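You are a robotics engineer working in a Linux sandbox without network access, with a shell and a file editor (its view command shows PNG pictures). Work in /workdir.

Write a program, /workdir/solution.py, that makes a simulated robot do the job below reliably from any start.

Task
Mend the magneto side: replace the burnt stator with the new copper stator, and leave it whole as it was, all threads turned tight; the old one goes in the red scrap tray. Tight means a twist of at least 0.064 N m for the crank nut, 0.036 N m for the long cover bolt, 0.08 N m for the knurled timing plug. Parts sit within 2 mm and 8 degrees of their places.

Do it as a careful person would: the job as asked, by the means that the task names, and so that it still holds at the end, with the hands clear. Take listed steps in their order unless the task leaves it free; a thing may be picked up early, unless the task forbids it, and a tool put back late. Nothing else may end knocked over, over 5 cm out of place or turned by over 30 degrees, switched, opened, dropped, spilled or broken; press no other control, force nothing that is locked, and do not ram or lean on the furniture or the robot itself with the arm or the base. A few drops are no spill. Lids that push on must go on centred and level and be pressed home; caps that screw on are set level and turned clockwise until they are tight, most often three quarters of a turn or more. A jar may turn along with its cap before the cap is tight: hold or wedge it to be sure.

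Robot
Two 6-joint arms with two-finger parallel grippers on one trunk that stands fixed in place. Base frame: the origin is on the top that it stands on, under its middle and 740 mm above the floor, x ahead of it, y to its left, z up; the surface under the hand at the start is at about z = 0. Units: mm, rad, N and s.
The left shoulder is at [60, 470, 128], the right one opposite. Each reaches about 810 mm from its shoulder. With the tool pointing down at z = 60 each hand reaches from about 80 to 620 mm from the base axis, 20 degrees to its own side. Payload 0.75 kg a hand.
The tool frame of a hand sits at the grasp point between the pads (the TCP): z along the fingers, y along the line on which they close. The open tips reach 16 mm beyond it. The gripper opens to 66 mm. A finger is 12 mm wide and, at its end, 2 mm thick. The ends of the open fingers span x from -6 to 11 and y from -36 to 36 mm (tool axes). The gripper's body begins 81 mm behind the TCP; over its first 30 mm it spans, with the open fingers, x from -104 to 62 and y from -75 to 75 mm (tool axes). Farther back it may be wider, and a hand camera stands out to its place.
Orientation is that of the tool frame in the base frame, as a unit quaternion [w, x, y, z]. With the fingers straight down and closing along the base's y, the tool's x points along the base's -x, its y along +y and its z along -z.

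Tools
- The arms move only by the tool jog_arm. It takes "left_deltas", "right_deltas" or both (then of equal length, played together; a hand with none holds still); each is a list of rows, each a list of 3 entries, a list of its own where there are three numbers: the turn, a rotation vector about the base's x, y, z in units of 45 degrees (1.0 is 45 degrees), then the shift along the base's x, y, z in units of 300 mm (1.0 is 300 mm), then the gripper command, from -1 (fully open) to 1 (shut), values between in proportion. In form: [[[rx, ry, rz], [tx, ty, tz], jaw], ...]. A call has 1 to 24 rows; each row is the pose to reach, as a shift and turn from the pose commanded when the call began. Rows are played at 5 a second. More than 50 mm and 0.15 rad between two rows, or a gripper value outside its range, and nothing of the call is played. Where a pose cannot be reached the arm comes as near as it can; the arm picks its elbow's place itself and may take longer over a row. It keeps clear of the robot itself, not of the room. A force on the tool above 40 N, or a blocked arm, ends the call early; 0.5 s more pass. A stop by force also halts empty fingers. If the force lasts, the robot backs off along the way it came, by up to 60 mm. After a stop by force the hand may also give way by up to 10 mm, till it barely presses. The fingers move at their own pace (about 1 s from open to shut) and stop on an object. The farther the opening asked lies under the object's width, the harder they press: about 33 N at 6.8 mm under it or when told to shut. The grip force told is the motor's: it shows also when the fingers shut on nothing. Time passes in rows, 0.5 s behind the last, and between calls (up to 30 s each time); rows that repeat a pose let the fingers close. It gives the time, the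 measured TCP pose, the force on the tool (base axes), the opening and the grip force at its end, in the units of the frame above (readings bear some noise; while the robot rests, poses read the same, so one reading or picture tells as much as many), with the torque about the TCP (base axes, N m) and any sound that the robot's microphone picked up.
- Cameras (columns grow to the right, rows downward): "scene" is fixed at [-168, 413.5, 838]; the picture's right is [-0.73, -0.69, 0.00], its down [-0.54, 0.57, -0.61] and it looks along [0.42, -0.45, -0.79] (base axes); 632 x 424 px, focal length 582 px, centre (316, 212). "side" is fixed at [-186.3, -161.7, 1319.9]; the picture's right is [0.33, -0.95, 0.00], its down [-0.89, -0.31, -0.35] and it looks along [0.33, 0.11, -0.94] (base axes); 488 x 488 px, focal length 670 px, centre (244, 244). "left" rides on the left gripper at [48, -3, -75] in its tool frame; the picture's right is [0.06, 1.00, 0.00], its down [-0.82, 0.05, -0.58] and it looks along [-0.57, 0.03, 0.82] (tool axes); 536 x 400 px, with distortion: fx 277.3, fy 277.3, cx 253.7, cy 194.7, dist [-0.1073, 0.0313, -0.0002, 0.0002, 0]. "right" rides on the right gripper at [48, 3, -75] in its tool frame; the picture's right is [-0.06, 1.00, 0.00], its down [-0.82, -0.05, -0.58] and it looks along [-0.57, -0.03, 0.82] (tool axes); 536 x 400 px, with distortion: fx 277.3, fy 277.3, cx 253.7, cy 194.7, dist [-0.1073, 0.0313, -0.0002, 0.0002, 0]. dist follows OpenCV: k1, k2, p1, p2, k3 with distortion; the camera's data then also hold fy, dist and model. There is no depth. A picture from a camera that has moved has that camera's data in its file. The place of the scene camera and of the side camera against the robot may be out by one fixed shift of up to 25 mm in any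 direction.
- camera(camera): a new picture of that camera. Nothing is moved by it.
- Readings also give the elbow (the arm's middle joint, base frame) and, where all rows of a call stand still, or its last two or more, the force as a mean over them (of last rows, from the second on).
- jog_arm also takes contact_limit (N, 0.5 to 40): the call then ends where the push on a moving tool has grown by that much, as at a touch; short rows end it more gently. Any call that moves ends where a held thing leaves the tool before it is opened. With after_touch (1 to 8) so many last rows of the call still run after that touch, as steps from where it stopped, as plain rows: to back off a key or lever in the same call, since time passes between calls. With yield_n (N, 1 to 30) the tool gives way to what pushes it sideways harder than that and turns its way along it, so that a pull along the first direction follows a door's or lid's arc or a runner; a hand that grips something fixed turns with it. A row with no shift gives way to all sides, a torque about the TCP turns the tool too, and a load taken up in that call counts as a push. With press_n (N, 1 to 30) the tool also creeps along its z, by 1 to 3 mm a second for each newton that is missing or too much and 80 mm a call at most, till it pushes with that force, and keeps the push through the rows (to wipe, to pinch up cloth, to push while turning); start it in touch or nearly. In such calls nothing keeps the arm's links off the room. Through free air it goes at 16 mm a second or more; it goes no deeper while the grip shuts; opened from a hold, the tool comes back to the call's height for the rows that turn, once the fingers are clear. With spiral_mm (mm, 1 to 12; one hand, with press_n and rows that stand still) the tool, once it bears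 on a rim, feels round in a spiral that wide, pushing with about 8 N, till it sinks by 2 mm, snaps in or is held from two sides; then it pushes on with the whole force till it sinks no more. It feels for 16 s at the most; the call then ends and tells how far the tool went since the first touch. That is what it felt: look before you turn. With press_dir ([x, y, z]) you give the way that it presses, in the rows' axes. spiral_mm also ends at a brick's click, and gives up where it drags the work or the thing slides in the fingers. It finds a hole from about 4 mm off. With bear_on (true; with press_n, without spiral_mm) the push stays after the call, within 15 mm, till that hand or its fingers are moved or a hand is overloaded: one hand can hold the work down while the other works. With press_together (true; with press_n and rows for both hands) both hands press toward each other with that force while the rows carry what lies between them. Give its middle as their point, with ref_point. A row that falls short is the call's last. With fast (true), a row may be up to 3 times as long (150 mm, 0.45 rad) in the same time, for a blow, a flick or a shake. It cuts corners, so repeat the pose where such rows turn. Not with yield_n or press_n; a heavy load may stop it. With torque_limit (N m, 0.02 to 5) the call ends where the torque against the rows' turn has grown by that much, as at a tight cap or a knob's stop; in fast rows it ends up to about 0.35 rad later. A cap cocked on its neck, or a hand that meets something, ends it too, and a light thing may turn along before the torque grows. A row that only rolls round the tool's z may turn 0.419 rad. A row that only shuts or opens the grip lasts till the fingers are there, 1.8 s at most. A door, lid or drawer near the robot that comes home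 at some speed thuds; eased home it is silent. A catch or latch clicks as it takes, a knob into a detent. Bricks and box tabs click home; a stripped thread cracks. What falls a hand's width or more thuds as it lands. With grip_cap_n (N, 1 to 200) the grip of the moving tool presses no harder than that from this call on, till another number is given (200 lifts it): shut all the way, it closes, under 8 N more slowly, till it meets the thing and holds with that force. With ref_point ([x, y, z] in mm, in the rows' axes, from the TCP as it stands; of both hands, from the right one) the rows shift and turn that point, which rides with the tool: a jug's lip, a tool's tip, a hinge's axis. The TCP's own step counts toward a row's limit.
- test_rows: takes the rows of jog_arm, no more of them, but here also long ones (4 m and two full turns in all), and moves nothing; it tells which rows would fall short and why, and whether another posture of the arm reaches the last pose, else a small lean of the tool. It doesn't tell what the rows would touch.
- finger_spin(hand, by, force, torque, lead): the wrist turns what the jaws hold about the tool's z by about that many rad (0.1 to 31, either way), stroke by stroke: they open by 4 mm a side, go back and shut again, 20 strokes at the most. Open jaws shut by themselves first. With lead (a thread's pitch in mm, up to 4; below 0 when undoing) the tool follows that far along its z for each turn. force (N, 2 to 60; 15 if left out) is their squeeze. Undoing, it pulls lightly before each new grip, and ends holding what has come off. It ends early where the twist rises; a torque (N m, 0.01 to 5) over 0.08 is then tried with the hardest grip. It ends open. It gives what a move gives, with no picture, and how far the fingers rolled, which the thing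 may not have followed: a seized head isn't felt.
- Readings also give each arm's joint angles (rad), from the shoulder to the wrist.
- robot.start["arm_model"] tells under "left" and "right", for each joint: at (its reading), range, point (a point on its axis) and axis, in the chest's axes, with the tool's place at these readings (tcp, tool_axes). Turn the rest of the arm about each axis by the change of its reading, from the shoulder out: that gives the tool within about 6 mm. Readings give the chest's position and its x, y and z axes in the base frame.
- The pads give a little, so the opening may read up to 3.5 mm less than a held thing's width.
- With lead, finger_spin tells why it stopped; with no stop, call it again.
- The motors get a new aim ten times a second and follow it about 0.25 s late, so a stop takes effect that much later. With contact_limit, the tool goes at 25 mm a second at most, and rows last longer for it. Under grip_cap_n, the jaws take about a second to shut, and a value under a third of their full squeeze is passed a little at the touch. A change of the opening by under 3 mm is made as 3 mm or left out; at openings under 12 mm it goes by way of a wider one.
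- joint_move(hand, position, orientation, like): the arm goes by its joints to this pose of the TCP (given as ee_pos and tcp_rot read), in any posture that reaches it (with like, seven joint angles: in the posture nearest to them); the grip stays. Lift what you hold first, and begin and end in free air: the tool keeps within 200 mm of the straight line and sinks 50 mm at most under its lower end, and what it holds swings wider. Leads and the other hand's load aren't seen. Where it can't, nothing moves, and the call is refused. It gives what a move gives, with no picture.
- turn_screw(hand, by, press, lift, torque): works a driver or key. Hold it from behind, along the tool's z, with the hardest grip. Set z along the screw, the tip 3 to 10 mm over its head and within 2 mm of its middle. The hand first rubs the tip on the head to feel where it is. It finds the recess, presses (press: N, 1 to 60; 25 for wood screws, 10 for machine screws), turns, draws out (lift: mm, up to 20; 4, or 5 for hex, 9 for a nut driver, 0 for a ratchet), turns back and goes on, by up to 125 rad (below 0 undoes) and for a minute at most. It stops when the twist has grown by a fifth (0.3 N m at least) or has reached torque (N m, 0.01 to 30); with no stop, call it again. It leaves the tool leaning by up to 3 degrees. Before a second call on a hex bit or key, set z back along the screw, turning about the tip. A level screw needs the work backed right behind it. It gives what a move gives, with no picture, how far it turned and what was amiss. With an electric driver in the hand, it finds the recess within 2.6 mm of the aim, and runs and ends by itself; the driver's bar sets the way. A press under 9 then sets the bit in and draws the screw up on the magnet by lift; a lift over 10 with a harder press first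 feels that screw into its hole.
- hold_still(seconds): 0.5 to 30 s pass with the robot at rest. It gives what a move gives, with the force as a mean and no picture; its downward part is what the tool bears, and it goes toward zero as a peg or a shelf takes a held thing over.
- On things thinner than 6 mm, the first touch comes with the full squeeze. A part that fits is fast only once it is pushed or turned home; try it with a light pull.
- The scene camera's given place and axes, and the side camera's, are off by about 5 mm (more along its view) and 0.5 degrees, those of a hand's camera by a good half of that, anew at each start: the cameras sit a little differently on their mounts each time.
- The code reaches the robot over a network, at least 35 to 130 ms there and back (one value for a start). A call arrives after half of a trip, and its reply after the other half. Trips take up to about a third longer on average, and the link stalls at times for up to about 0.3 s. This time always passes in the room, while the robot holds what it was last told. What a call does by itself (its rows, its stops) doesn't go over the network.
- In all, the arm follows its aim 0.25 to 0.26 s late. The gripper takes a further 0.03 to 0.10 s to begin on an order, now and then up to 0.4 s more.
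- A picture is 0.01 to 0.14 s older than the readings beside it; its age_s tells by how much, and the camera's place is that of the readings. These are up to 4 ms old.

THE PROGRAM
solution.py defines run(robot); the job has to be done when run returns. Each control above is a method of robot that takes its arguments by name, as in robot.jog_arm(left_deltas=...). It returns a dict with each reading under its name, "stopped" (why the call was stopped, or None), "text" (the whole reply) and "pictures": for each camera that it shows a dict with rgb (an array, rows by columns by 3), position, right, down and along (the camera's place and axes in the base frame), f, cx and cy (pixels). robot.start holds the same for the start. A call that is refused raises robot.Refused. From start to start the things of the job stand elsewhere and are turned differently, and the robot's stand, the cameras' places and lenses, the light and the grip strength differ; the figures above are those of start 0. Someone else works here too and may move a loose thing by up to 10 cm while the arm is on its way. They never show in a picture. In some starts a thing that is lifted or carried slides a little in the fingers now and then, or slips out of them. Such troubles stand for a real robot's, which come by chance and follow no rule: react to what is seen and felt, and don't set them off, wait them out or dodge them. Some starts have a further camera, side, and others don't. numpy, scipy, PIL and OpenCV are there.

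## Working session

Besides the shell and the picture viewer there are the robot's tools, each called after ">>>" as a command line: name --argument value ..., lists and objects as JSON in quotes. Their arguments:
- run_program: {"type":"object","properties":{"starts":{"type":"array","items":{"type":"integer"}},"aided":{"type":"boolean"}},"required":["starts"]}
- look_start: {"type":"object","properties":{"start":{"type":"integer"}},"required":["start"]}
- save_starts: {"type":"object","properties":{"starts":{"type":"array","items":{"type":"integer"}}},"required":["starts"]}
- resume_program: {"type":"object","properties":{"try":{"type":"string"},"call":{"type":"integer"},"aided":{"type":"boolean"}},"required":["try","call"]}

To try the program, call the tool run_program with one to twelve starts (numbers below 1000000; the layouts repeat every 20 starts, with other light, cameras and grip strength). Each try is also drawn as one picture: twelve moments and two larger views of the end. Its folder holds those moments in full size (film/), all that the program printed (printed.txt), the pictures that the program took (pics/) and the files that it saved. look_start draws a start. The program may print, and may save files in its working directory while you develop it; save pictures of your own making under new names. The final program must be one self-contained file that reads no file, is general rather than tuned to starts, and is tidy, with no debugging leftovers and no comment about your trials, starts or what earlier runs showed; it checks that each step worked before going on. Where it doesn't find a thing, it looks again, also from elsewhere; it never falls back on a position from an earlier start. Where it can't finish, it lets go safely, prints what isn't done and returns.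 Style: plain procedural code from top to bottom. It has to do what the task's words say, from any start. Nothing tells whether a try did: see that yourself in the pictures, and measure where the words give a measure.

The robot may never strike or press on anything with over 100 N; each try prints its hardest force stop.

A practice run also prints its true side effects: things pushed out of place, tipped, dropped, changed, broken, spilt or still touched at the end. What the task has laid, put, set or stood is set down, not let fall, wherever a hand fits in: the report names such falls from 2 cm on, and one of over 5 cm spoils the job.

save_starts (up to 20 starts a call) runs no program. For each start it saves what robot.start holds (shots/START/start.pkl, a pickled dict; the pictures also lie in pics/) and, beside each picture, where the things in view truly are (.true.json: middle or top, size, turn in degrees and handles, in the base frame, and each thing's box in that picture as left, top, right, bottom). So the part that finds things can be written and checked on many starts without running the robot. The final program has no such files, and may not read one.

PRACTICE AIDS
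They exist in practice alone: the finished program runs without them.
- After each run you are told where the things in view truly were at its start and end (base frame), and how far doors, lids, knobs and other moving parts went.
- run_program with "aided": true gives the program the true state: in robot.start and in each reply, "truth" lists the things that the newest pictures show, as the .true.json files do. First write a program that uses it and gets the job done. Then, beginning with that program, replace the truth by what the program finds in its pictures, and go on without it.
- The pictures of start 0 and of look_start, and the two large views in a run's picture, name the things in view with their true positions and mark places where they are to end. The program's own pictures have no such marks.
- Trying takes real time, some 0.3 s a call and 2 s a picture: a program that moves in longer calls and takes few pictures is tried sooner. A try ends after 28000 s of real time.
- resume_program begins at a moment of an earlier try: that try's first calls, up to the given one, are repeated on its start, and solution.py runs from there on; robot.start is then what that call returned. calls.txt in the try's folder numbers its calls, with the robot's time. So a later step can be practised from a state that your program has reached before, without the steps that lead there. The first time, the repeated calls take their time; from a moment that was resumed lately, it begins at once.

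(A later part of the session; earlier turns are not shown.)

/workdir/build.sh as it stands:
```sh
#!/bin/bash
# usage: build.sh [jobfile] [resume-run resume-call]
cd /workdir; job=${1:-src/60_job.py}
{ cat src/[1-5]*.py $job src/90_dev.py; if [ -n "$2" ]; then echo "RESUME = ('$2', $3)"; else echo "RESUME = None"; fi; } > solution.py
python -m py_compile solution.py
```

>>> run_program --starts '[1000,1001,1002,1003,1004,1005,1006,1007,1008,1009,1010,1011]'

```text
start 1000: the program ran to its end; ended at 1523 s after 897 calls; force stops 0; side effects: none; picture: runs/049_start1000/film.png
truly, at the start (base frame, mm): small sprocket middle [270.0, -72.0, 69.0], turned -90.0 degrees; domed magneto cover middle [244.0, 69.0, 94.0], turned -90.0 degrees; neutral switch middle [200.0, -65.0, 64.0], turned -90.0 degrees; copper stator middle [178.0, -263.0, 8.0], turned -18.0 degrees; sprocket collar middle [270.0, -72.0, 81.0], turned -90.0 degrees; long cover bolt middle [316.0, 23.0, 88.0], turned -90.0 degrees; long cover bolt middle [242.0, 140.0, 88.0], turned -90.0 degrees; long cover bolt middle [177.0, 18.0, 88.0], turned -90.0 degrees; knurled timing plug middle [245.0, 60.0, 130.0], turned -90.0 degrees; mag scrap top [314.0, 249.0, 4.0], turned -108.0 degrees; red scrap tray middle [314.0, 249.0, 11.0], turned -108.0 degrees; leaflet middle [530.0, -85.0, 133.0], turned -80.0 degrees
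truly, at the end (base frame, mm): small sprocket middle [270.0, -72.0, 69.0], turned -90.0 degrees; domed magneto cover middle [244.0, 68.0, 94.0], turned -90.0 degrees; neutral switch middle [200.0, -65.0, 64.0], turned -90.0 degrees; copper stator middle [245.0, 60.0, 66.0], turned -90.0 degrees; sprocket collar middle [270.0, -72.0, 81.0], turned -90.0 degrees; long cover bolt middle [316.0, 23.0, 88.0], turned 85.0 degrees; long cover bolt middle [242.0, 140.0, 88.0], turned 16.0 degrees; long cover bolt middle [177.0, 18.0, 88.0], turned 75.0 degrees; knurled timing plug middle [245.0, 59.0, 130.0], turned -90.0 degrees; burnt stator middle [312.0, 246.0, 12.0], turned -90.0 degrees; mag scrap top [314.0, 249.0, 4.0], turned -108.0 degrees; red scrap tray middle [314.0, 249.0, 11.0], turned -108.0 degrees
The stator is replaced and the engine is whole again.

start 1001: the program ran to its end; ended at 1516 s after 953 calls; force stops 0; side effects: none; picture: runs/049_start1001/film.png
truly, at the start (base frame, mm): small sprocket middle [270.0, -72.0, 69.0], turned -90.0 degrees; domed magneto cover middle [244.0, 69.0, 94.0], turned -90.0 degrees; neutral switch middle [200.0, -65.0, 64.0], turned -90.0 degrees; copper stator middle [101.0, -218.0, 8.0], turned -178.0 degrees; sprocket collar middle [270.0, -72.0, 81.0], turned -90.0 degrees; long cover bolt middle [316.0, 22.0, 88.0], turned -90.0 degrees; long cover bolt middle [242.0, 140.0, 88.0], turned -90.0 degrees; long cover bolt middle [177.0, 18.0, 88.0], turned -90.0 degrees; knurled timing plug middle [245.0, 60.0, 130.0], turned -90.0 degrees; mag scrap top [315.0, 306.0, 4.0], turned -82.0 degrees; red scrap tray middle [315.0, 306.0, 11.0], turned -82.0 degrees; leaflet middle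 [475.0, -77.0, 133.0], turned -83.0 degrees
truly, at the end (base frame, mm): small sprocket middle [270.0, -72.0, 69.0], turned -90.0 degrees; domed magneto cover middle [244.0, 68.0, 94.0], turned -90.0 degrees; neutral switch middle [200.0, -65.0, 64.0], turned -90.0 degrees; copper stator middle [245.0, 60.0, 66.0], turned -90.0 degrees; sprocket collar middle [270.0, -72.0, 81.0], turned -90.0 degrees; long cover bolt middle [316.0, 22.0, 88.0], turned 97.0 degrees; long cover bolt middle [242.0, 140.0, 88.0], turned 94.0 degrees; long cover bolt middle [177.0, 18.0, 88.0], turned 101.0 degrees; knurled timing plug middle [245.0, 60.0, 130.0], turned -90.0 degrees; burnt stator middle [316.0, 307.0, 12.0], turned -91.0 degrees; mag scrap top [315.0, 306.0, 4.0], turned -82.0 degrees; red scrap tray middle [315.0, 306.0, 11.0], turned -82.0 degrees
The stator is replaced and the engine is whole again.

start 1002: the program ran to its end; ended at 1538 s after 927 calls; force stops 0; side effects: none; picture: runs/049_start1002/film.png
truly, at the start (base frame, mm): small sprocket middle [220.0, -122.0, 69.0], turned -90.0 degrees; domed magneto cover middle [194.0, 19.0, 94.0], turned -90.0 degrees; neutral switch middle [150.0, -115.0, 64.0], turned -90.0 degrees; copper stator middle [107.0, -226.0, 8.0], turned 70.0 degrees; sprocket collar middle [220.0, -122.0, 81.0], turned -90.0 degrees; long cover bolt middle [266.0, -27.0, 88.0], turned -90.0 degrees; long cover bolt middle [192.0, 90.0, 88.0], turned -90.0 degrees; long cover bolt middle [127.0, -32.0, 88.0], turned -90.0 degrees; knurled timing plug middle [195.0, 10.0, 130.0], turned -90.0 degrees; mag scrap top [226.0, 229.0, 4.0], turned -86.0 degrees; leaflet middle [446.0, -118.0,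 133.0], turned -87.0 degrees; red scrap tray middle [226.0, 229.0, 11.0], turned -86.0 degrees
truly, at the end (base frame, mm): small sprocket middle [220.0, -122.0, 69.0], turned -90.0 degrees; domed magneto cover middle [194.0, 19.0, 94.0], turned -90.0 degrees; neutral switch middle [150.0, -115.0, 64.0], turned -90.0 degrees; copper stator middle [195.0, 10.0, 66.0], turned -90.0 degrees; sprocket collar middle [220.0, -122.0, 81.0], turned -90.0 degrees; long cover bolt middle [266.0, -27.0, 88.0], turned 78.0 degrees; long cover bolt middle [192.0, 90.0, 88.0], turned 71.0 degrees; long cover bolt middle [127.0, -32.0, 88.0], turned 131.0 degrees; knurled timing plug middle [195.0, 10.0, 130.0], turned -90.0 degrees; burnt stator middle [228.0, 224.0, 12.0], turned -90.0 degrees; mag scrap top [226.0, 229.0, 4.0], turned -86.0 degrees; red scrap tray middle [226.0, 229.0, 11.0], turned -86.0 degrees; leaflet middle [446.0, -118.0, 133.0], turned -87.0 degrees
The stator is replaced and the engine is whole again.

start 1003: the program ran to its end; ended at 1557 s after 927 calls; force stops 0; side effects: none; picture: runs/049_start1003/film.png
truly, at the start (base frame, mm): small sprocket middle [270.0, -172.0, 69.0], turned -90.0 degrees; domed magneto cover middle [244.0, -31.0, 94.0], turned -90.0 degrees; neutral switch middle [200.0, -165.0, 64.0], turned -90.0 degrees; copper stator middle [111.0, -219.0, 8.0], turned -3.0 degrees; sprocket collar middle [270.0, -172.0, 81.0], turned -90.0 degrees; long cover bolt middle [316.0, -78.0, 88.0], turned -90.0 degrees; long cover bolt middle [242.0, 40.0, 88.0], turned -90.0 degrees; long cover bolt middle [177.0, -82.0, 88.0], turned -90.0 degrees; knurled timing plug middle [245.0, -40.0,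 130.0], turned -90.0 degrees; mag scrap top [278.0, 171.0, 4.0], turned -60.0 degrees; red scrap tray middle [278.0, 171.0, 11.0], turned -60.0 degrees; leaflet middle [545.0, -41.0, 133.0], turned -84.0 degrees
truly, at the end (base frame, mm): small sprocket middle [270.0, -172.0, 69.0], turned -90.0 degrees; domed magneto cover middle [244.0, -32.0, 94.0], turned -90.0 degrees; neutral switch middle [200.0, -165.0, 64.0], turned -90.0 degrees; copper stator middle [245.0, -40.0, 66.0], turned -90.0 degrees; sprocket collar middle [270.0, -172.0, 81.0], turned -90.0 degrees; long cover bolt middle [316.0, -78.0, 88.0], turned 82.0 degrees; long cover bolt middle [242.0, 40.0, 88.0], turned 79.0 degrees; long cover bolt middle [177.0, -82.0, 88.0], turned 99.0 degrees; knurled timing plug middle [245.0, -40.0, 130.0], turned -90.0 degrees; burnt stator middle [278.0, 173.0, 12.0], turned -90.0 degrees; mag scrap top [278.0, 171.0, 4.0], turned -60.0 degrees; red scrap tray middle [278.0, 171.0, 11.0], turned -60.0 degrees
The stator is replaced and the engine is whole again.

start 1004: the program ran to its end; ended at 1472 s after 900 calls; force stops 0; side effects: none; picture: runs/049_start1004/film.png
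truly, at the start (base frame, mm): small sprocket middle [220.0, -72.0, 69.0], turned -90.0 degrees; domed magneto cover middle [194.0, 69.0, 94.0], turned -90.0 degrees; neutral switch middle [150.0, -65.0, 64.0], turned -90.0 degrees; copper stator middle [178.0, -201.0, 8.0], turned 177.0 degrees; sprocket collar middle [220.0, -72.0, 81.0], turned -90.0 degrees; long cover bolt middle [266.0, 22.0, 88.0], turned -90.0 degrees; long cover bolt middle [192.0, 140.0, 88.0], turned -90.0 degrees; long cover bolt middle [127.0, 18.0, 88.0], turned -90.0 degrees; knurled timing plug middle [195.0, 60.0, 130.0], turned -90.0 degrees; mag scrap top [188.0, 295.0, 4.0], turned -95.0 degrees; leaflet middle [489.0, 122.0, 133.0], turned -86.0 degrees; red scrap tray middle [188.0, 295.0, 11.0], turned -95.0 degrees
truly, at the end (base frame, mm): small sprocket middle [220.0, -72.0, 69.0], turned -90.0 degrees; domed magneto cover middle [194.0, 69.0, 94.0], turned -90.0 degrees; neutral switch middle [150.0, -65.0, 64.0], turned -90.0 degrees; copper stator middle [195.0, 60.0, 66.0], turned -90.0 degrees; sprocket collar middle [220.0, -72.0, 81.0], turned -90.0 degrees; long cover bolt middle [266.0, 22.0, 88.0], turned 84.0 degrees; long cover bolt middle [192.0, 140.0, 88.0], turned 91.0 degrees; long cover bolt middle [127.0, 18.0, 88.0], turned -82.0 degrees; knurled timing plug middle [195.0, 60.0, 130.0], turned -90.0 degrees; burnt stator middle [194.0, 291.0, 12.0], turned -88.0 degrees; mag scrap top [188.0, 295.0, 4.0], turned -95.0 degrees; red scrap tray middle [188.0, 295.0, 11.0], turned -95.0 degrees
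The stator is replaced and the engine is whole again.

start 1005: the program ran to its end; ended at 1829 s after 1102 calls; force stops 0; side effects: none; picture: runs/049_start1005/film.png
truly, at the start (base frame, mm): small sprocket middle [270.0, -72.0, 69.0], turned -90.0 degrees; domed magneto cover middle [244.0, 69.0, 94.0], turned -90.0 degrees; neutral switch middle [200.0, -65.0, 64.0], turned -90.0 degrees; copper stator middle [102.0, -146.0, 8.0], turned 169.0 degrees; sprocket collar middle [270.0, -72.0, 81.0], turned -90.0 degrees; long cover bolt middle [316.0, 23.0, 88.0], turned -90.0 degrees; long cover bolt middle [242.0, 140.0, 88.0], turned -90.0 degrees; long cover bolt middle [177.0, 18.0, 88.0], turned -90.0 degrees; knurled timing plug middle [245.0, 60.0, 130.0], turned -90.0 degrees; mag scrap top [214.0, 325.0, 4.0], turned -75.0 degrees; leaflet middle [459.0, 62.0, 133.0], turned -93.0 degrees; red scrap tray middle [214.0, 325.0, 11.0], turned -75.0 degrees
truly, at the end (base frame, mm): small flywheel middle [505.0, 396.0, 19.0], turned -90.0 degrees; small sprocket middle [270.0, -72.0, 69.0], turned -90.0 degrees; hollow dowel middle [309.0, 110.0, 60.0], turned -90.0 degrees; hollow dowel middle [175.0, 101.0, 60.0], turned -89.0 degrees; domed magneto cover middle [60.0, 207.0, 34.0], turned -90.0 degrees; oil seal middle [245.0, 60.0, 55.0], turned -90.0 degrees; oil seal middle [270.0, -72.0, 55.0], turned -90.0 degrees; neutral switch middle [200.0, -65.0, 64.0], turned -90.0 degrees; copper stator middle [245.0, 60.0, 66.0], turned -90.0 degrees; sprocket collar middle [270.0, -72.0, 81.0], turned -90.0 degrees; crank nut middle [422.0, 476.0, 6.0], turned -180.0 degrees; long cover bolt middle [131.0, 162.0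, 37.0], turned 94.0 degrees; long cover bolt middle [57.0, 279.0, 37.0], turned 96.0 degrees; long cover bolt middle [-7.0, 156.0, 37.0], turned 78.0 degrees; knurled timing plug middle [61.0, 199.0, 70.0], turned -90.0 degrees; burnt stator middle [216.0, 327.0, 12.0], turned -90.0 degrees
Trying again, because the washer left the fingers.
Trying again, because the washer left the fingers.
Trying again, because the washer left the fingers.
Stopped because the washer could not be moved. Not done: refit the washer; refit and tighten the crank nut; refit the cover; tighten the cover bolts; tighten the timing plug

start 1006: the program ran to its end; ended at 45 s after 32 calls; force stops 0; side effects: none; picture: runs/049_start1006/film.png
truly, at the start (base frame, mm): small sprocket middle [270.0, -172.0, 69.0], turned -90.0 degrees; domed magneto cover middle [244.0, -31.0, 94.0], turned -90.0 degrees; neutral switch middle [200.0, -165.0, 64.0], turned -90.0 degrees; copper stator middle [34.0, -192.0, 8.0], turned -62.0 degrees; sprocket collar middle [270.0, -172.0, 81.0], turned -90.0 degrees; long cover bolt middle [316.0, -78.0, 88.0], turned -90.0 degrees; long cover bolt middle [242.0, 40.0, 88.0], turned -90.0 degrees; long cover bolt middle [177.0, -82.0, 88.0], turned -90.0 degrees; knurled timing plug middle [245.0, -40.0, 130.0], turned -90.0 degrees; mag scrap top [177.0, 214.0, 4.0], turned -87.0 degrees; leaflet middle [492.0, -195.0, 133.0], turned -93.0 degrees; red scrap tray middle [177.0, 214.0, 11.0], turned -87.0 degrees
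truly, at the end (base frame, mm): small sprocket middle [270.0, -172.0, 69.0], turned -90.0 degrees; domed magneto cover middle [244.0, -31.0, 94.0], turned -90.0 degrees; neutral switch middle [200.0, -165.0, 64.0], turned -90.0 degrees; copper stator middle [34.0, -192.0, 8.0], turned -62.0 degrees; sprocket collar middle [270.0, -172.0, 81.0], turned -90.0 degrees; long cover bolt middle [316.0, -78.0, 88.0], turned -90.0 degrees; long cover bolt middle [242.0, 40.0, 88.0], turned -90.0 degrees; long cover bolt middle [177.0, -82.0, 88.0], turned -90.0 degrees; knurled timing plug middle [245.0, -40.0, 130.0], turned -90.0 degrees; mag scrap top [177.0, 214.0, 4.0], turned -87.0 degrees; leaflet middle [492.0, -195.0, 133.0], turned -93.0 degrees; red scrap tray middle [177.0, 214.0, 11.0], turned -87.0 degrees
Stopped because the left camera does not get a clear view of the engine. Not done: survey the bench; undo the cover bolts; take off the cover; take off the crank nut; take off the washer; take off the flywheel; put the burnt stator in the scrap tray; fit the copper stator; refit the flywheel; refit the washer; refit and tighten the crank nut; refit the cover; tighten the cover bolts; tighten the timing plug

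start 1007: the program ran to its end; ended at 1755 s after 1084 calls; force stops 0; side effects: none; picture: runs/049_start1007/film.png
truly, at the start (base frame, mm): small sprocket middle [220.0, -172.0, 69.0], turned -90.0 degrees; domed magneto cover middle [194.0, -31.0, 94.0], turned -90.0 degrees; neutral switch middle [150.0, -165.0, 64.0], turned -90.0 degrees; copper stator middle [25.0, -202.0, 8.0], turned -13.0 degrees; sprocket collar middle [220.0, -172.0, 81.0], turned -90.0 degrees; long cover bolt middle [266.0, -77.0, 88.0], turned -90.0 degrees; long cover bolt middle [192.0, 40.0, 88.0], turned -90.0 degrees; long cover bolt middle [127.0, -82.0, 88.0], turned -90.0 degrees; knurled timing plug middle [195.0, -40.0, 130.0], turned -90.0 degrees; mag scrap top [225.0, 133.0, 4.0], turned -171.0 degrees; leaflet middle [494.0, -103.0, 133.0], turned -91.0 degrees
truly, at the end (base frame, mm): small sprocket middle [220.0, -172.0, 69.0], turned -90.0 degrees; domed magneto cover middle [194.0, -31.0, 94.0], turned -90.0 degrees; neutral switch middle [150.0, -165.0, 64.0], turned -90.0 degrees; copper stator middle [195.0, -40.0, 66.0], turned -90.0 degrees; sprocket collar middle [220.0, -172.0, 81.0], turned -90.0 degrees; long cover bolt middle [266.0, -77.0, 88.0], turned 94.0 degrees; long cover bolt middle [192.0, 40.0, 88.0], turned 74.0 degrees; long cover bolt middle [127.0, -82.0, 88.0], turned 100.0 degrees; knurled timing plug middle [195.0, -39.0, 130.0], turned -90.0 degrees; burnt stator middle [226.0, 133.0, 12.0], turned -90.0 degrees; mag scrap top [225.0, 133.0, 4.0], turned -171.0 degrees
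The stator is replaced and the engine is whole again.

start 1008: the program ran to its end; ended at 1529 s after 908 calls; force stops 0; side effects: none; picture: runs/049_start1008/film.png
truly, at the start (base frame, mm): small sprocket middle [270.0, -72.0, 69.0], turned -90.0 degrees; domed magneto cover middle [244.0, 69.0, 94.0], turned -90.0 degrees; neutral switch middle [200.0, -65.0, 64.0], turned -90.0 degrees; copper stator middle [159.0, -247.0, 8.0], turned 62.0 degrees; sprocket collar middle [270.0, -72.0, 81.0], turned -90.0 degrees; long cover bolt middle [316.0, 23.0, 88.0], turned -90.0 degrees; long cover bolt middle [242.0, 140.0, 88.0], turned -90.0 degrees; long cover bolt middle [177.0, 18.0, 88.0], turned -90.0 degrees; knurled timing plug middle [245.0, 60.0, 130.0], turned -90.0 degrees; mag scrap top [311.0, 272.0, 4.0], turned -89.0 degrees; red scrap tray middle [311.0, 272.0, 11.0], turned -89.0 degrees; leaflet middle [498.0, 0.0, 133.0], turned -90.0 degrees
truly, at the end (base frame, mm): small sprocket middle [270.0, -72.0, 69.0], turned -90.0 degrees; domed magneto cover middle [244.0, 69.0, 94.0], turned -90.0 degrees; neutral switch middle [200.0, -65.0, 64.0], turned -90.0 degrees; copper stator middle [245.0, 60.0, 66.0], turned -90.0 degrees; sprocket collar middle [270.0, -72.0, 81.0], turned -90.0 degrees; long cover bolt middle [316.0, 23.0, 88.0], turned 30.0 degrees; long cover bolt middle [242.0, 140.0, 88.0], turned 90.0 degrees; long cover bolt middle [177.0, 18.0, 88.0], turned 56.0 degrees; knurled timing plug middle [244.0, 61.0, 130.0], turned -90.0 degrees; burnt stator middle [317.0, 271.0, 12.0], turned -88.0 degrees; mag scrap top [311.0, 272.0, 4.0], turned -89.0 degrees; red scrap tray middle [311.0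, 272.0, 11.0], turned -89.0 degrees
The stator is replaced and the engine is whole again.

start 1009: the program ran to its end; ended at 1857 s after 1092 calls; force stops 0; side effects: none; picture: runs/049_start1009/film.png
truly, at the start (base frame, mm): small sprocket middle [220.0, -72.0, 69.0], turned -90.0 degrees; domed magneto cover middle [194.0, 69.0, 94.0], turned -90.0 degrees; neutral switch middle [150.0, -65.0, 64.0], turned -90.0 degrees; copper stator middle [34.0, -246.0, 8.0], turned -89.0 degrees; sprocket collar middle [220.0, -72.0, 81.0], turned -90.0 degrees; long cover bolt middle [266.0, 23.0, 88.0], turned -90.0 degrees; long cover bolt middle [192.0, 140.0, 88.0], turned -90.0 degrees; long cover bolt middle [127.0, 18.0, 88.0], turned -90.0 degrees; knurled timing plug middle [195.0, 60.0, 130.0], turned -90.0 degrees; mag scrap top [151.0, 307.0, 4.0], turned -79.0 degrees; leaflet middle [463.0, 25.0, 133.0], turned -83.0 degrees; red scrap tray middle [151.0, 307.0, 11.0], turned -79.0 degrees
truly, at the end (base frame, mm): small flywheel middle [-5.0, 178.0, 19.0], turned -90.0 degrees; thick washer middle [341.0, 339.0, 2.0], turned -98.0 degrees; small sprocket middle [220.0, -72.0, 69.0], turned -90.0 degrees; hollow dowel middle [125.0, 101.0, 60.0], turned -88.0 degrees; domed magneto cover middle [386.0, 507.0, 34.0], turned -90.0 degrees; neutral switch middle [150.0, -65.0, 64.0], turned -90.0 degrees; copper stator middle [195.0, 60.0, 66.0], turned -90.0 degrees; pick-up coil middle [253.0, 60.0, 64.0], turned -90.0 degrees; sprocket collar middle [220.0, -72.0, 81.0], turned -90.0 degrees; crank nut middle [442.0, 430.0, 6.0], turned 152.0 degrees; long cover bolt middle [458.0, 461.0, 37.0], turned 89.0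 degrees; long cover bolt middle [384.0, 578.0, 37.0], turned 85.0 degrees; long cover bolt middle [319.0, 456.0, 37.0], turned -14.0 degrees; knurled timing plug middle [387.0, 499.0, 70.0], turned -90.0 degrees; burnt stator middle [151.0, 304.0, 12.0], turned -89.0 degrees; mag scrap top [151.0, 307.0, 4.0], turned -79.0 degrees
Trying again, because the flywheel does not go into its place as it is held.
Stopped because the crank nut was not found. Not done: refit and tighten the crank nut; refit the cover; tighten the cover bolts; tighten the timing plug

start 1010: the program ran to its end; ended at 1701 s after 973 calls; force stops 0; side effects: none; picture: runs/049_start1010/film.png
truly, at the start (base frame, mm): small sprocket middle [270.0, -172.0, 69.0], turned -90.0 degrees; domed magneto cover middle [244.0, -31.0, 94.0], turned -90.0 degrees; neutral switch middle [200.0, -165.0, 64.0], turned -90.0 degrees; copper stator middle [198.0, -254.0, 9.0], turned 174.0 degrees; sprocket collar middle [270.0, -172.0, 81.0], turned -90.0 degrees; long cover bolt middle [316.0, -78.0, 88.0], turned -90.0 degrees; long cover bolt middle [242.0, 40.0, 88.0], turned -90.0 degrees; long cover bolt middle [177.0, -82.0, 88.0], turned -90.0 degrees; knurled timing plug middle [245.0, -40.0, 130.0], turned -90.0 degrees; mag scrap top [165.0, 220.0, 4.0], turned -85.0 degrees; leaflet middle [501.0, -140.0, 133.0], turned -102.0 degrees; red scrap tray middle [165.0, 220.0, 11.0], turned -85.0 degrees
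truly, at the end (base frame, mm): small sprocket middle [270.0, -172.0, 69.0], turned -90.0 degrees; domed magneto cover middle [244.0, -31.0, 94.0], turned -90.0 degrees; neutral switch middle [200.0, -165.0, 64.0], turned -90.0 degrees; copper stator middle [245.0, -40.0, 66.0], turned -90.0 degrees; sprocket collar middle [270.0, -172.0, 81.0], turned -90.0 degrees; long cover bolt middle [316.0, -78.0, 88.0], turned 88.0 degrees; long cover bolt middle [242.0, 40.0, 88.0], turned 78.0 degrees; long cover bolt middle [177.0, -82.0, 88.0], turned 146.0 degrees; knurled timing plug middle [245.0, -40.0, 130.0], turned -90.0 degrees; burnt stator middle [159.0, 219.0, 12.0], turned -91.0 degrees; mag scrap top [165.0, 220.0, 4.0], turned -85.0 degrees; red scrap tray middle [165.0, 220.0, 11.0], turned -85.0 degrees
Trying again, because the cover does not go into its place as it is held.
The stator is replaced and the engine is whole again.

start 1011: the program ran to its end; ended at 1579 s after 971 calls; force stops 0; side effects: none; picture: runs/049_start1011/film.png
truly, at the start (base frame, mm): small sprocket middle [220.0, -122.0, 69.0], turned -90.0 degrees; domed magneto cover middle [194.0, 19.0, 94.0], turned -90.0 degrees; neutral switch middle [150.0, -115.0, 64.0], turned -90.0 degrees; copper stator middle [113.0, -267.0, 8.0], turned -42.0 degrees; sprocket collar middle [220.0, -122.0, 81.0], turned -90.0 degrees; long cover bolt middle [266.0, -27.0, 88.0], turned -90.0 degrees; long cover bolt middle [192.0, 90.0, 88.0], turned -90.0 degrees; long cover bolt middle [127.0, -32.0, 88.0], turned -90.0 degrees; knurled timing plug middle [195.0, 10.0, 130.0], turned -90.0 degrees; mag scrap top [115.0, 236.0, 4.0], turned -104.0 degrees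; leaflet middle [449.0, 65.0, 133.0], turned -86.0 degrees; red scrap tray middle [115.0, 236.0, 11.0], turned -104.0 degrees
truly, at the end (base frame, mm): small sprocket middle [220.0, -122.0, 69.0], turned -90.0 degrees; domed magneto cover middle [194.0, 19.0, 94.0], turned -90.0 degrees; neutral switch middle [150.0, -115.0, 64.0], turned -90.0 degrees; copper stator middle [195.0, 10.0, 66.0], turned -90.0 degrees; sprocket collar middle [220.0, -122.0, 81.0], turned -90.0 degrees; long cover bolt middle [266.0, -27.0, 88.0], turned 97.0 degrees; long cover bolt middle [192.0, 90.0, 88.0], turned 11.0 degrees; long cover bolt middle [127.0, -32.0, 88.0], turned -120.0 degrees; knurled timing plug middle [195.0, 10.0, 130.0], turned -90.0 degrees; burnt stator middle [117.0, 233.0, 12.0], turned -90.0 degrees; mag scrap top [115.0, 236.0, 4.0], turned -104.0 degrees; red scrap tray middle [115.0, 236.0, 11.0], turned -104.0 degrees
The stator is replaced and the engine is whole again.
```

```bash
cd /workdir; cp solution.py /tmp/final_049.py; ./build.sh
```

```text
(no output)
```

>>> run_program --starts '[1006,1005,1009]' --aided true

```text
start 1006: the program ran to its end; ended at 45 s after 32 calls; force stops 0; side effects: none; picture: runs/050_start1006/film.png
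truly, at the start (base frame, mm): small sprocket middle [270.0, -172.0, 69.0], turned -90.0 degrees; domed magneto cover middle [244.0, -31.0, 94.0], turned -90.0 degrees; neutral switch middle [200.0, -165.0, 64.0], turned -90.0 degrees; copper stator middle [34.0, -192.0, 8.0], turned -62.0 degrees; sprocket collar middle [270.0, -172.0, 81.0], turned -90.0 degrees; long cover bolt middle [316.0, -78.0, 88.0], turned -90.0 degrees; long cover bolt middle [242.0, 40.0, 88.0], turned -90.0 degrees; long cover bolt middle [177.0, -82.0, 88.0], turned -90.0 degrees; knurled timing plug middle [245.0, -40.0, 130.0], turned -90.0 degrees; mag scrap top [177.0, 214.0, 4.0], turned -87.0 degrees; leaflet middle [492.0, -195.0, 133.0], turned -93.0 degrees; red scrap tray middle [177.0, 214.0, 11.0], turned -87.0 degrees
truly, at the end (base frame, mm): small sprocket middle [270.0, -172.0, 69.0], turned -90.0 degrees; domed magneto cover middle [244.0, -31.0, 94.0], turned -90.0 degrees; neutral switch middle [200.0, -165.0, 64.0], turned -90.0 degrees; copper stator middle [34.0, -192.0, 8.0], turned -62.0 degrees; sprocket collar middle [270.0, -172.0, 81.0], turned -90.0 degrees; long cover bolt middle [316.0, -78.0, 88.0], turned -90.0 degrees; long cover bolt middle [242.0, 40.0, 88.0], turned -90.0 degrees; long cover bolt middle [177.0, -82.0, 88.0], turned -90.0 degrees; knurled timing plug middle [245.0, -40.0, 130.0], turned -90.0 degrees; mag scrap top [177.0, 214.0, 4.0], turned -87.0 degrees; leaflet middle [492.0, -195.0, 133.0], turned -93.0 degrees; red scrap tray middle [177.0, 214.0, 11.0], turned -87.0 degrees
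Stopped because the left camera does not get a clear view of the engine. Not done: survey the bench; undo the cover bolts; take off the cover; take off the crank nut; take off the washer; take off the flywheel; put the burnt stator in the scrap tray; fit the copper stator; refit the flywheel; refit the washer; refit and tighten the crank nut; refit the cover; tighten the cover bolts; tighten the timing plug

start 1005: the program ran to its end; ended at 1547 s after 952 calls; force stops 0; side effects: none; picture: runs/050_start1005/film.png
truly, at the start (base frame, mm): small sprocket middle [270.0, -72.0, 69.0], turned -90.0 degrees; domed magneto cover middle [244.0, 69.0, 94.0], turned -90.0 degrees; neutral switch middle [200.0, -65.0, 64.0], turned -90.0 degrees; copper stator middle [102.0, -146.0, 8.0], turned 169.0 degrees; sprocket collar middle [270.0, -72.0, 81.0], turned -90.0 degrees; long cover bolt middle [316.0, 23.0, 88.0], turned -90.0 degrees; long cover bolt middle [242.0, 140.0, 88.0], turned -90.0 degrees; long cover bolt middle [177.0, 18.0, 88.0], turned -90.0 degrees; knurled timing plug middle [245.0, 60.0, 130.0], turned -90.0 degrees; mag scrap top [214.0, 325.0, 4.0], turned -75.0 degrees; leaflet middle [459.0, 62.0, 133.0], turned -93.0 degrees; red scrap tray middle [214.0, 325.0, 11.0], turned -75.0 degrees
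truly, at the end (base frame, mm): small sprocket middle [270.0, -72.0, 69.0], turned -90.0 degrees; domed magneto cover middle [244.0, 69.0, 94.0], turned -90.0 degrees; neutral switch middle [200.0, -65.0, 64.0], turned -90.0 degrees; copper stator middle [245.0, 60.0, 66.0], turned -91.0 degrees; sprocket collar middle [270.0, -72.0, 81.0], turned -90.0 degrees; long cover bolt middle [316.0, 23.0, 88.0], turned 87.0 degrees; long cover bolt middle [242.0, 140.0, 88.0], turned 88.0 degrees; long cover bolt middle [177.0, 18.0, 88.0], turned 78.0 degrees; knurled timing plug middle [245.0, 61.0, 130.0], turned -90.0 degrees; burnt stator middle [217.0, 325.0, 12.0], turned -89.0 degrees; mag scrap top [214.0, 325.0, 4.0], turned -75.0 degrees; red scrap tray middle [214.0, 325.0, 11.0], turned -75.0 degrees
Trying again, because the washer left the fingers.
The stator is replaced and the engine is whole again.

start 1009: the program ran to its end; ended at 1596 s after 977 calls; force stops 0; side effects: none; picture: runs/050_start1009/film.png
truly, at the start (base frame, mm): small sprocket middle [220.0, -72.0, 69.0], turned -90.0 degrees; domed magneto cover middle [194.0, 69.0, 94.0], turned -90.0 degrees; neutral switch middle [150.0, -65.0, 64.0], turned -90.0 degrees; copper stator middle [34.0, -246.0, 8.0], turned -89.0 degrees; sprocket collar middle [220.0, -72.0, 81.0], turned -90.0 degrees; long cover bolt middle [266.0, 23.0, 88.0], turned -90.0 degrees; long cover bolt middle [192.0, 140.0, 88.0], turned -90.0 degrees; long cover bolt middle [127.0, 18.0, 88.0], turned -90.0 degrees; knurled timing plug middle [195.0, 60.0, 130.0], turned -90.0 degrees; mag scrap top [151.0, 307.0, 4.0], turned -79.0 degrees; leaflet middle [463.0, 25.0, 133.0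], turned -83.0 degrees; red scrap tray middle [151.0, 307.0, 11.0], turned -79.0 degrees
truly, at the end (base frame, mm): small sprocket middle [220.0, -72.0, 69.0], turned -90.0 degrees; domed magneto cover middle [195.0, 69.0, 94.0], turned -90.0 degrees; neutral switch middle [150.0, -65.0, 64.0], turned -90.0 degrees; copper stator middle [195.0, 60.0, 66.0], turned -90.0 degrees; sprocket collar middle [220.0, -72.0, 81.0], turned -90.0 degrees; long cover bolt middle [266.0, 23.0, 88.0], turned 78.0 degrees; long cover bolt middle [192.0, 140.0, 88.0], turned 102.0 degrees; long cover bolt middle [127.0, 18.0, 88.0], turned 21.0 degrees; knurled timing plug middle [195.0, 60.0, 130.0], turned -90.0 degrees; burnt stator middle [155.0, 302.0, 12.0], turned -91.0 degrees; mag scrap top [151.0, 307.0, 4.0], turned -79.0 degrees; red scrap tray middle [151.0, 307.0, 11.0], turned -79.0 degrees
Trying again, because the flywheel left the fingers.
The stator is replaced and the engine is whole again.
```

```bash
cd /workdir; head -20 runs/050_start1006/log.txt | cut -c1-150; for s in 1005 1009; do grep -h "spots\|LOST\|STUCK" runs/050_start$s/log.txt | cut -c1-170; done; ls runs/049_start1006/pics | head -8
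```

```text
[0 0] == survey the bench
[6 8] sight left 0 58 0.31 [-93.93  21.01  19.27] [ 1.34 -0.69 11.44]
[8 10] sight left 0 78 0.39 [  6.66 -66.19   9.09] [-1.75  0.2   7.86]
[10 12] sight left 0 44 0.26 [ 40.74 -64.86   9.04] [ 0.01 -0.42 -2.04]
[12 15] sight left 0 34 0.23 [-11.47 -86.91   8.39] [-0.95  1.71  9.5 ]
[14 17] sight left 0 47 0.31 [ 80.82 -68.32   3.71] [  2.08  -2.21 -11.15]
[16 20] sight left 0 31 0.23 [-78.84  53.82   0.51] [ 0.26 -0.77  2.66]
[18 25] sight left 0 15 0.23 [ 76.02 -79.02  10.82] [-0.32  0.63 -1.37]
[20 28] sight left 0 38 0.16 [ -9.22 -83.81   5.06] [-0.42 -1.13 13.59]
[22 30] sight left 0 80 0.36 [  4.63 -78.17   8.33] [-2.49 -0.24  9.11]
[24 32] sight left 0 48 0.25 [ 38.61 -74.13   8.59] [-0.77 -0.9   2.42]
[26 35] sight left 0 48 0.24 [-49.96 -35.34  -8.6 ] [-0.75  0.24 13.29]
[28 37] sight left 0 39 0.26 [ 71.14 -81.8   11.1 ] [ 0.57 -0.81 -0.78]
[30 40] sight left 0 27 0.2 [-82.9   50.26   9.14] [-0.64  1.47  4.72]
[32 45] sight left 0 3 0.1 [ 90.72 -84.74   2.92] [ 0.28 -0.   -7.55]
[32 45] STUCK the left camera does not get a clear view of the engine Traceback (most recent call last):
  File "solution.py", line 1909, in run
    step()
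    ~~~~^^
  File "solution.py", line 1891, in <lambda>
[50 63] spots left -7.39 cover [-185.  140.] washer [145. 330.] flywheel [260. 335.] crank nut [175. 415.]
[375 646] LOST the washer left the fingers [147.28 330.1   32.31] T[153, 335, 2] y-1 t0
[50 64] spots left -5.1 flywheel [-190.  125.] washer [145. 280.] crank nut [230. 290.] cover [190. 440.]
[422 721] LOST the flywheel left the fingers [  2.19  -5.68 137.06] T[0, 0, 75] y8 t0
000_left.json
000_left.png
000_right.json
000_right.png
000_scene.json
000_scene.png
000_side.json
000_side.png
```

```bash
cd /workdir; python - <<'EOF'
import cv2,glob,numpy as np
f=sorted(glob.glob('runs/050_start1006/pics/*.png')); print([x.split('/')[-1] for x in f][:12])
pick=[x for x in f if '000_scene' in x or '000_side' in x]+[x for x in f if 'left' in x][1:5]
ims=[cv2.resize(cv2.imread(x),(480,360)) for x in pick]
cv2.imwrite('/tmp/m.png',np.vstack([np.hstack(ims[:3]),np.hstack(ims[3:6])]))
EOF
cat > /tmp/w/d1.py <<'EOF'
import os,sys; os.environ['OMP_NUM_THREADS']='1'
import numpy as np
run=sys.argv[1]
G = {}; exec(compile(open('/workdir/solution.py').read(), run, 'exec'), G)
G['DEV'].out=open('/dev/null','w'); W=G['world']; W.parts=G['make_parts']()
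try: G['survey'](G['DevRobot'](None,(run,10**6)))
except Exception as e: print(e)
print(W.origin, np.round(W.axes[0],3), {k:np.round(v,2).tolist()[:8] for k,v in W.tints.items()})
EOF
python /tmp/w/d1.py 050_start1006
```

```text
['000_left.png', '000_right.png', '000_scene.png', '000_side.png', '007_left.png', '009_left.png', '012_left.png', '014_left.png', '016_left.png', '019_left.png', '022_left.png', '024_left.png']
the left camera does not get a clear view of the engine
[236.94 -31.52   0.  ] [1. 0. 0.] {'scene': [[-0.1, -0.17], [-0.15, -0.14], [-0.15, -0.14]], 'left': [[-0.1, -0.17]]}
```

View /tmp/m.png

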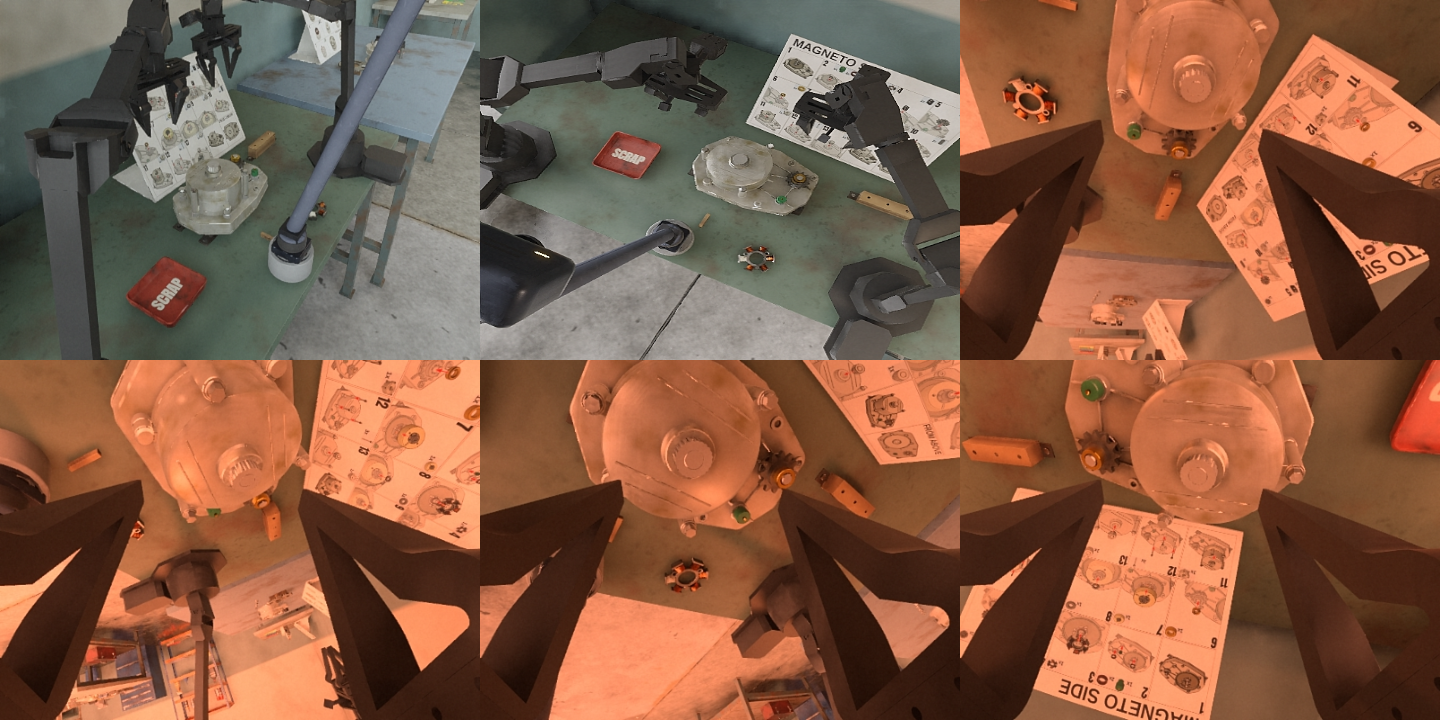

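```bash
cd /workdir; ls; wc -l src/*; cat build.sh final.sh; ls runs | tail -20
```

```text
__pycache__
build.sh
dev
final.sh
pics
runs
shots
solution.py
src
start0
   91 src/10_head.py
  307 src/20_arm.py
  352 src/30_vision.py
  146 src/40_calib.py
  160 src/45_bench.py
  498 src/50_parts.py
  110 src/55_threads.py
  255 src/60_job.py
   48 src/90_dev.py
 1967 total
#!/bin/bash
# usage: build.sh [jobfile] [resume-run resume-call]
cd /workdir; job=${1:-src/60_job.py}
{ cat src/[1-5]*.py $job src/90_dev.py; if [ -n "$2" ]; then echo "RESUME = ('$2', $3)"; else echo "RESUME = None"; fi; } > solution.py
python -m py_compile solution.py
#!/bin/bash
# the program without the development notes
cd /workdir; cat src/[1-6]*.py | grep -v "^ *note(\|: note(" > solution.py; python -m py_compile solution.py
grep -n "note(\|true(\|DEV" solution.py; awk 'length>120{print FILENAME": "FNR": "length}' solution.py; wc -l solution.py
047_start311
047_start313
047_start317
047_start318
048_start317
049_start1000
049_start1001
049_start1002
049_start1003
049_start1004
049_start1005
049_start1006
049_start1007
049_start1008
049_start1009
049_start1010
049_start1011
050_start1005
050_start1006
050_start1009
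```

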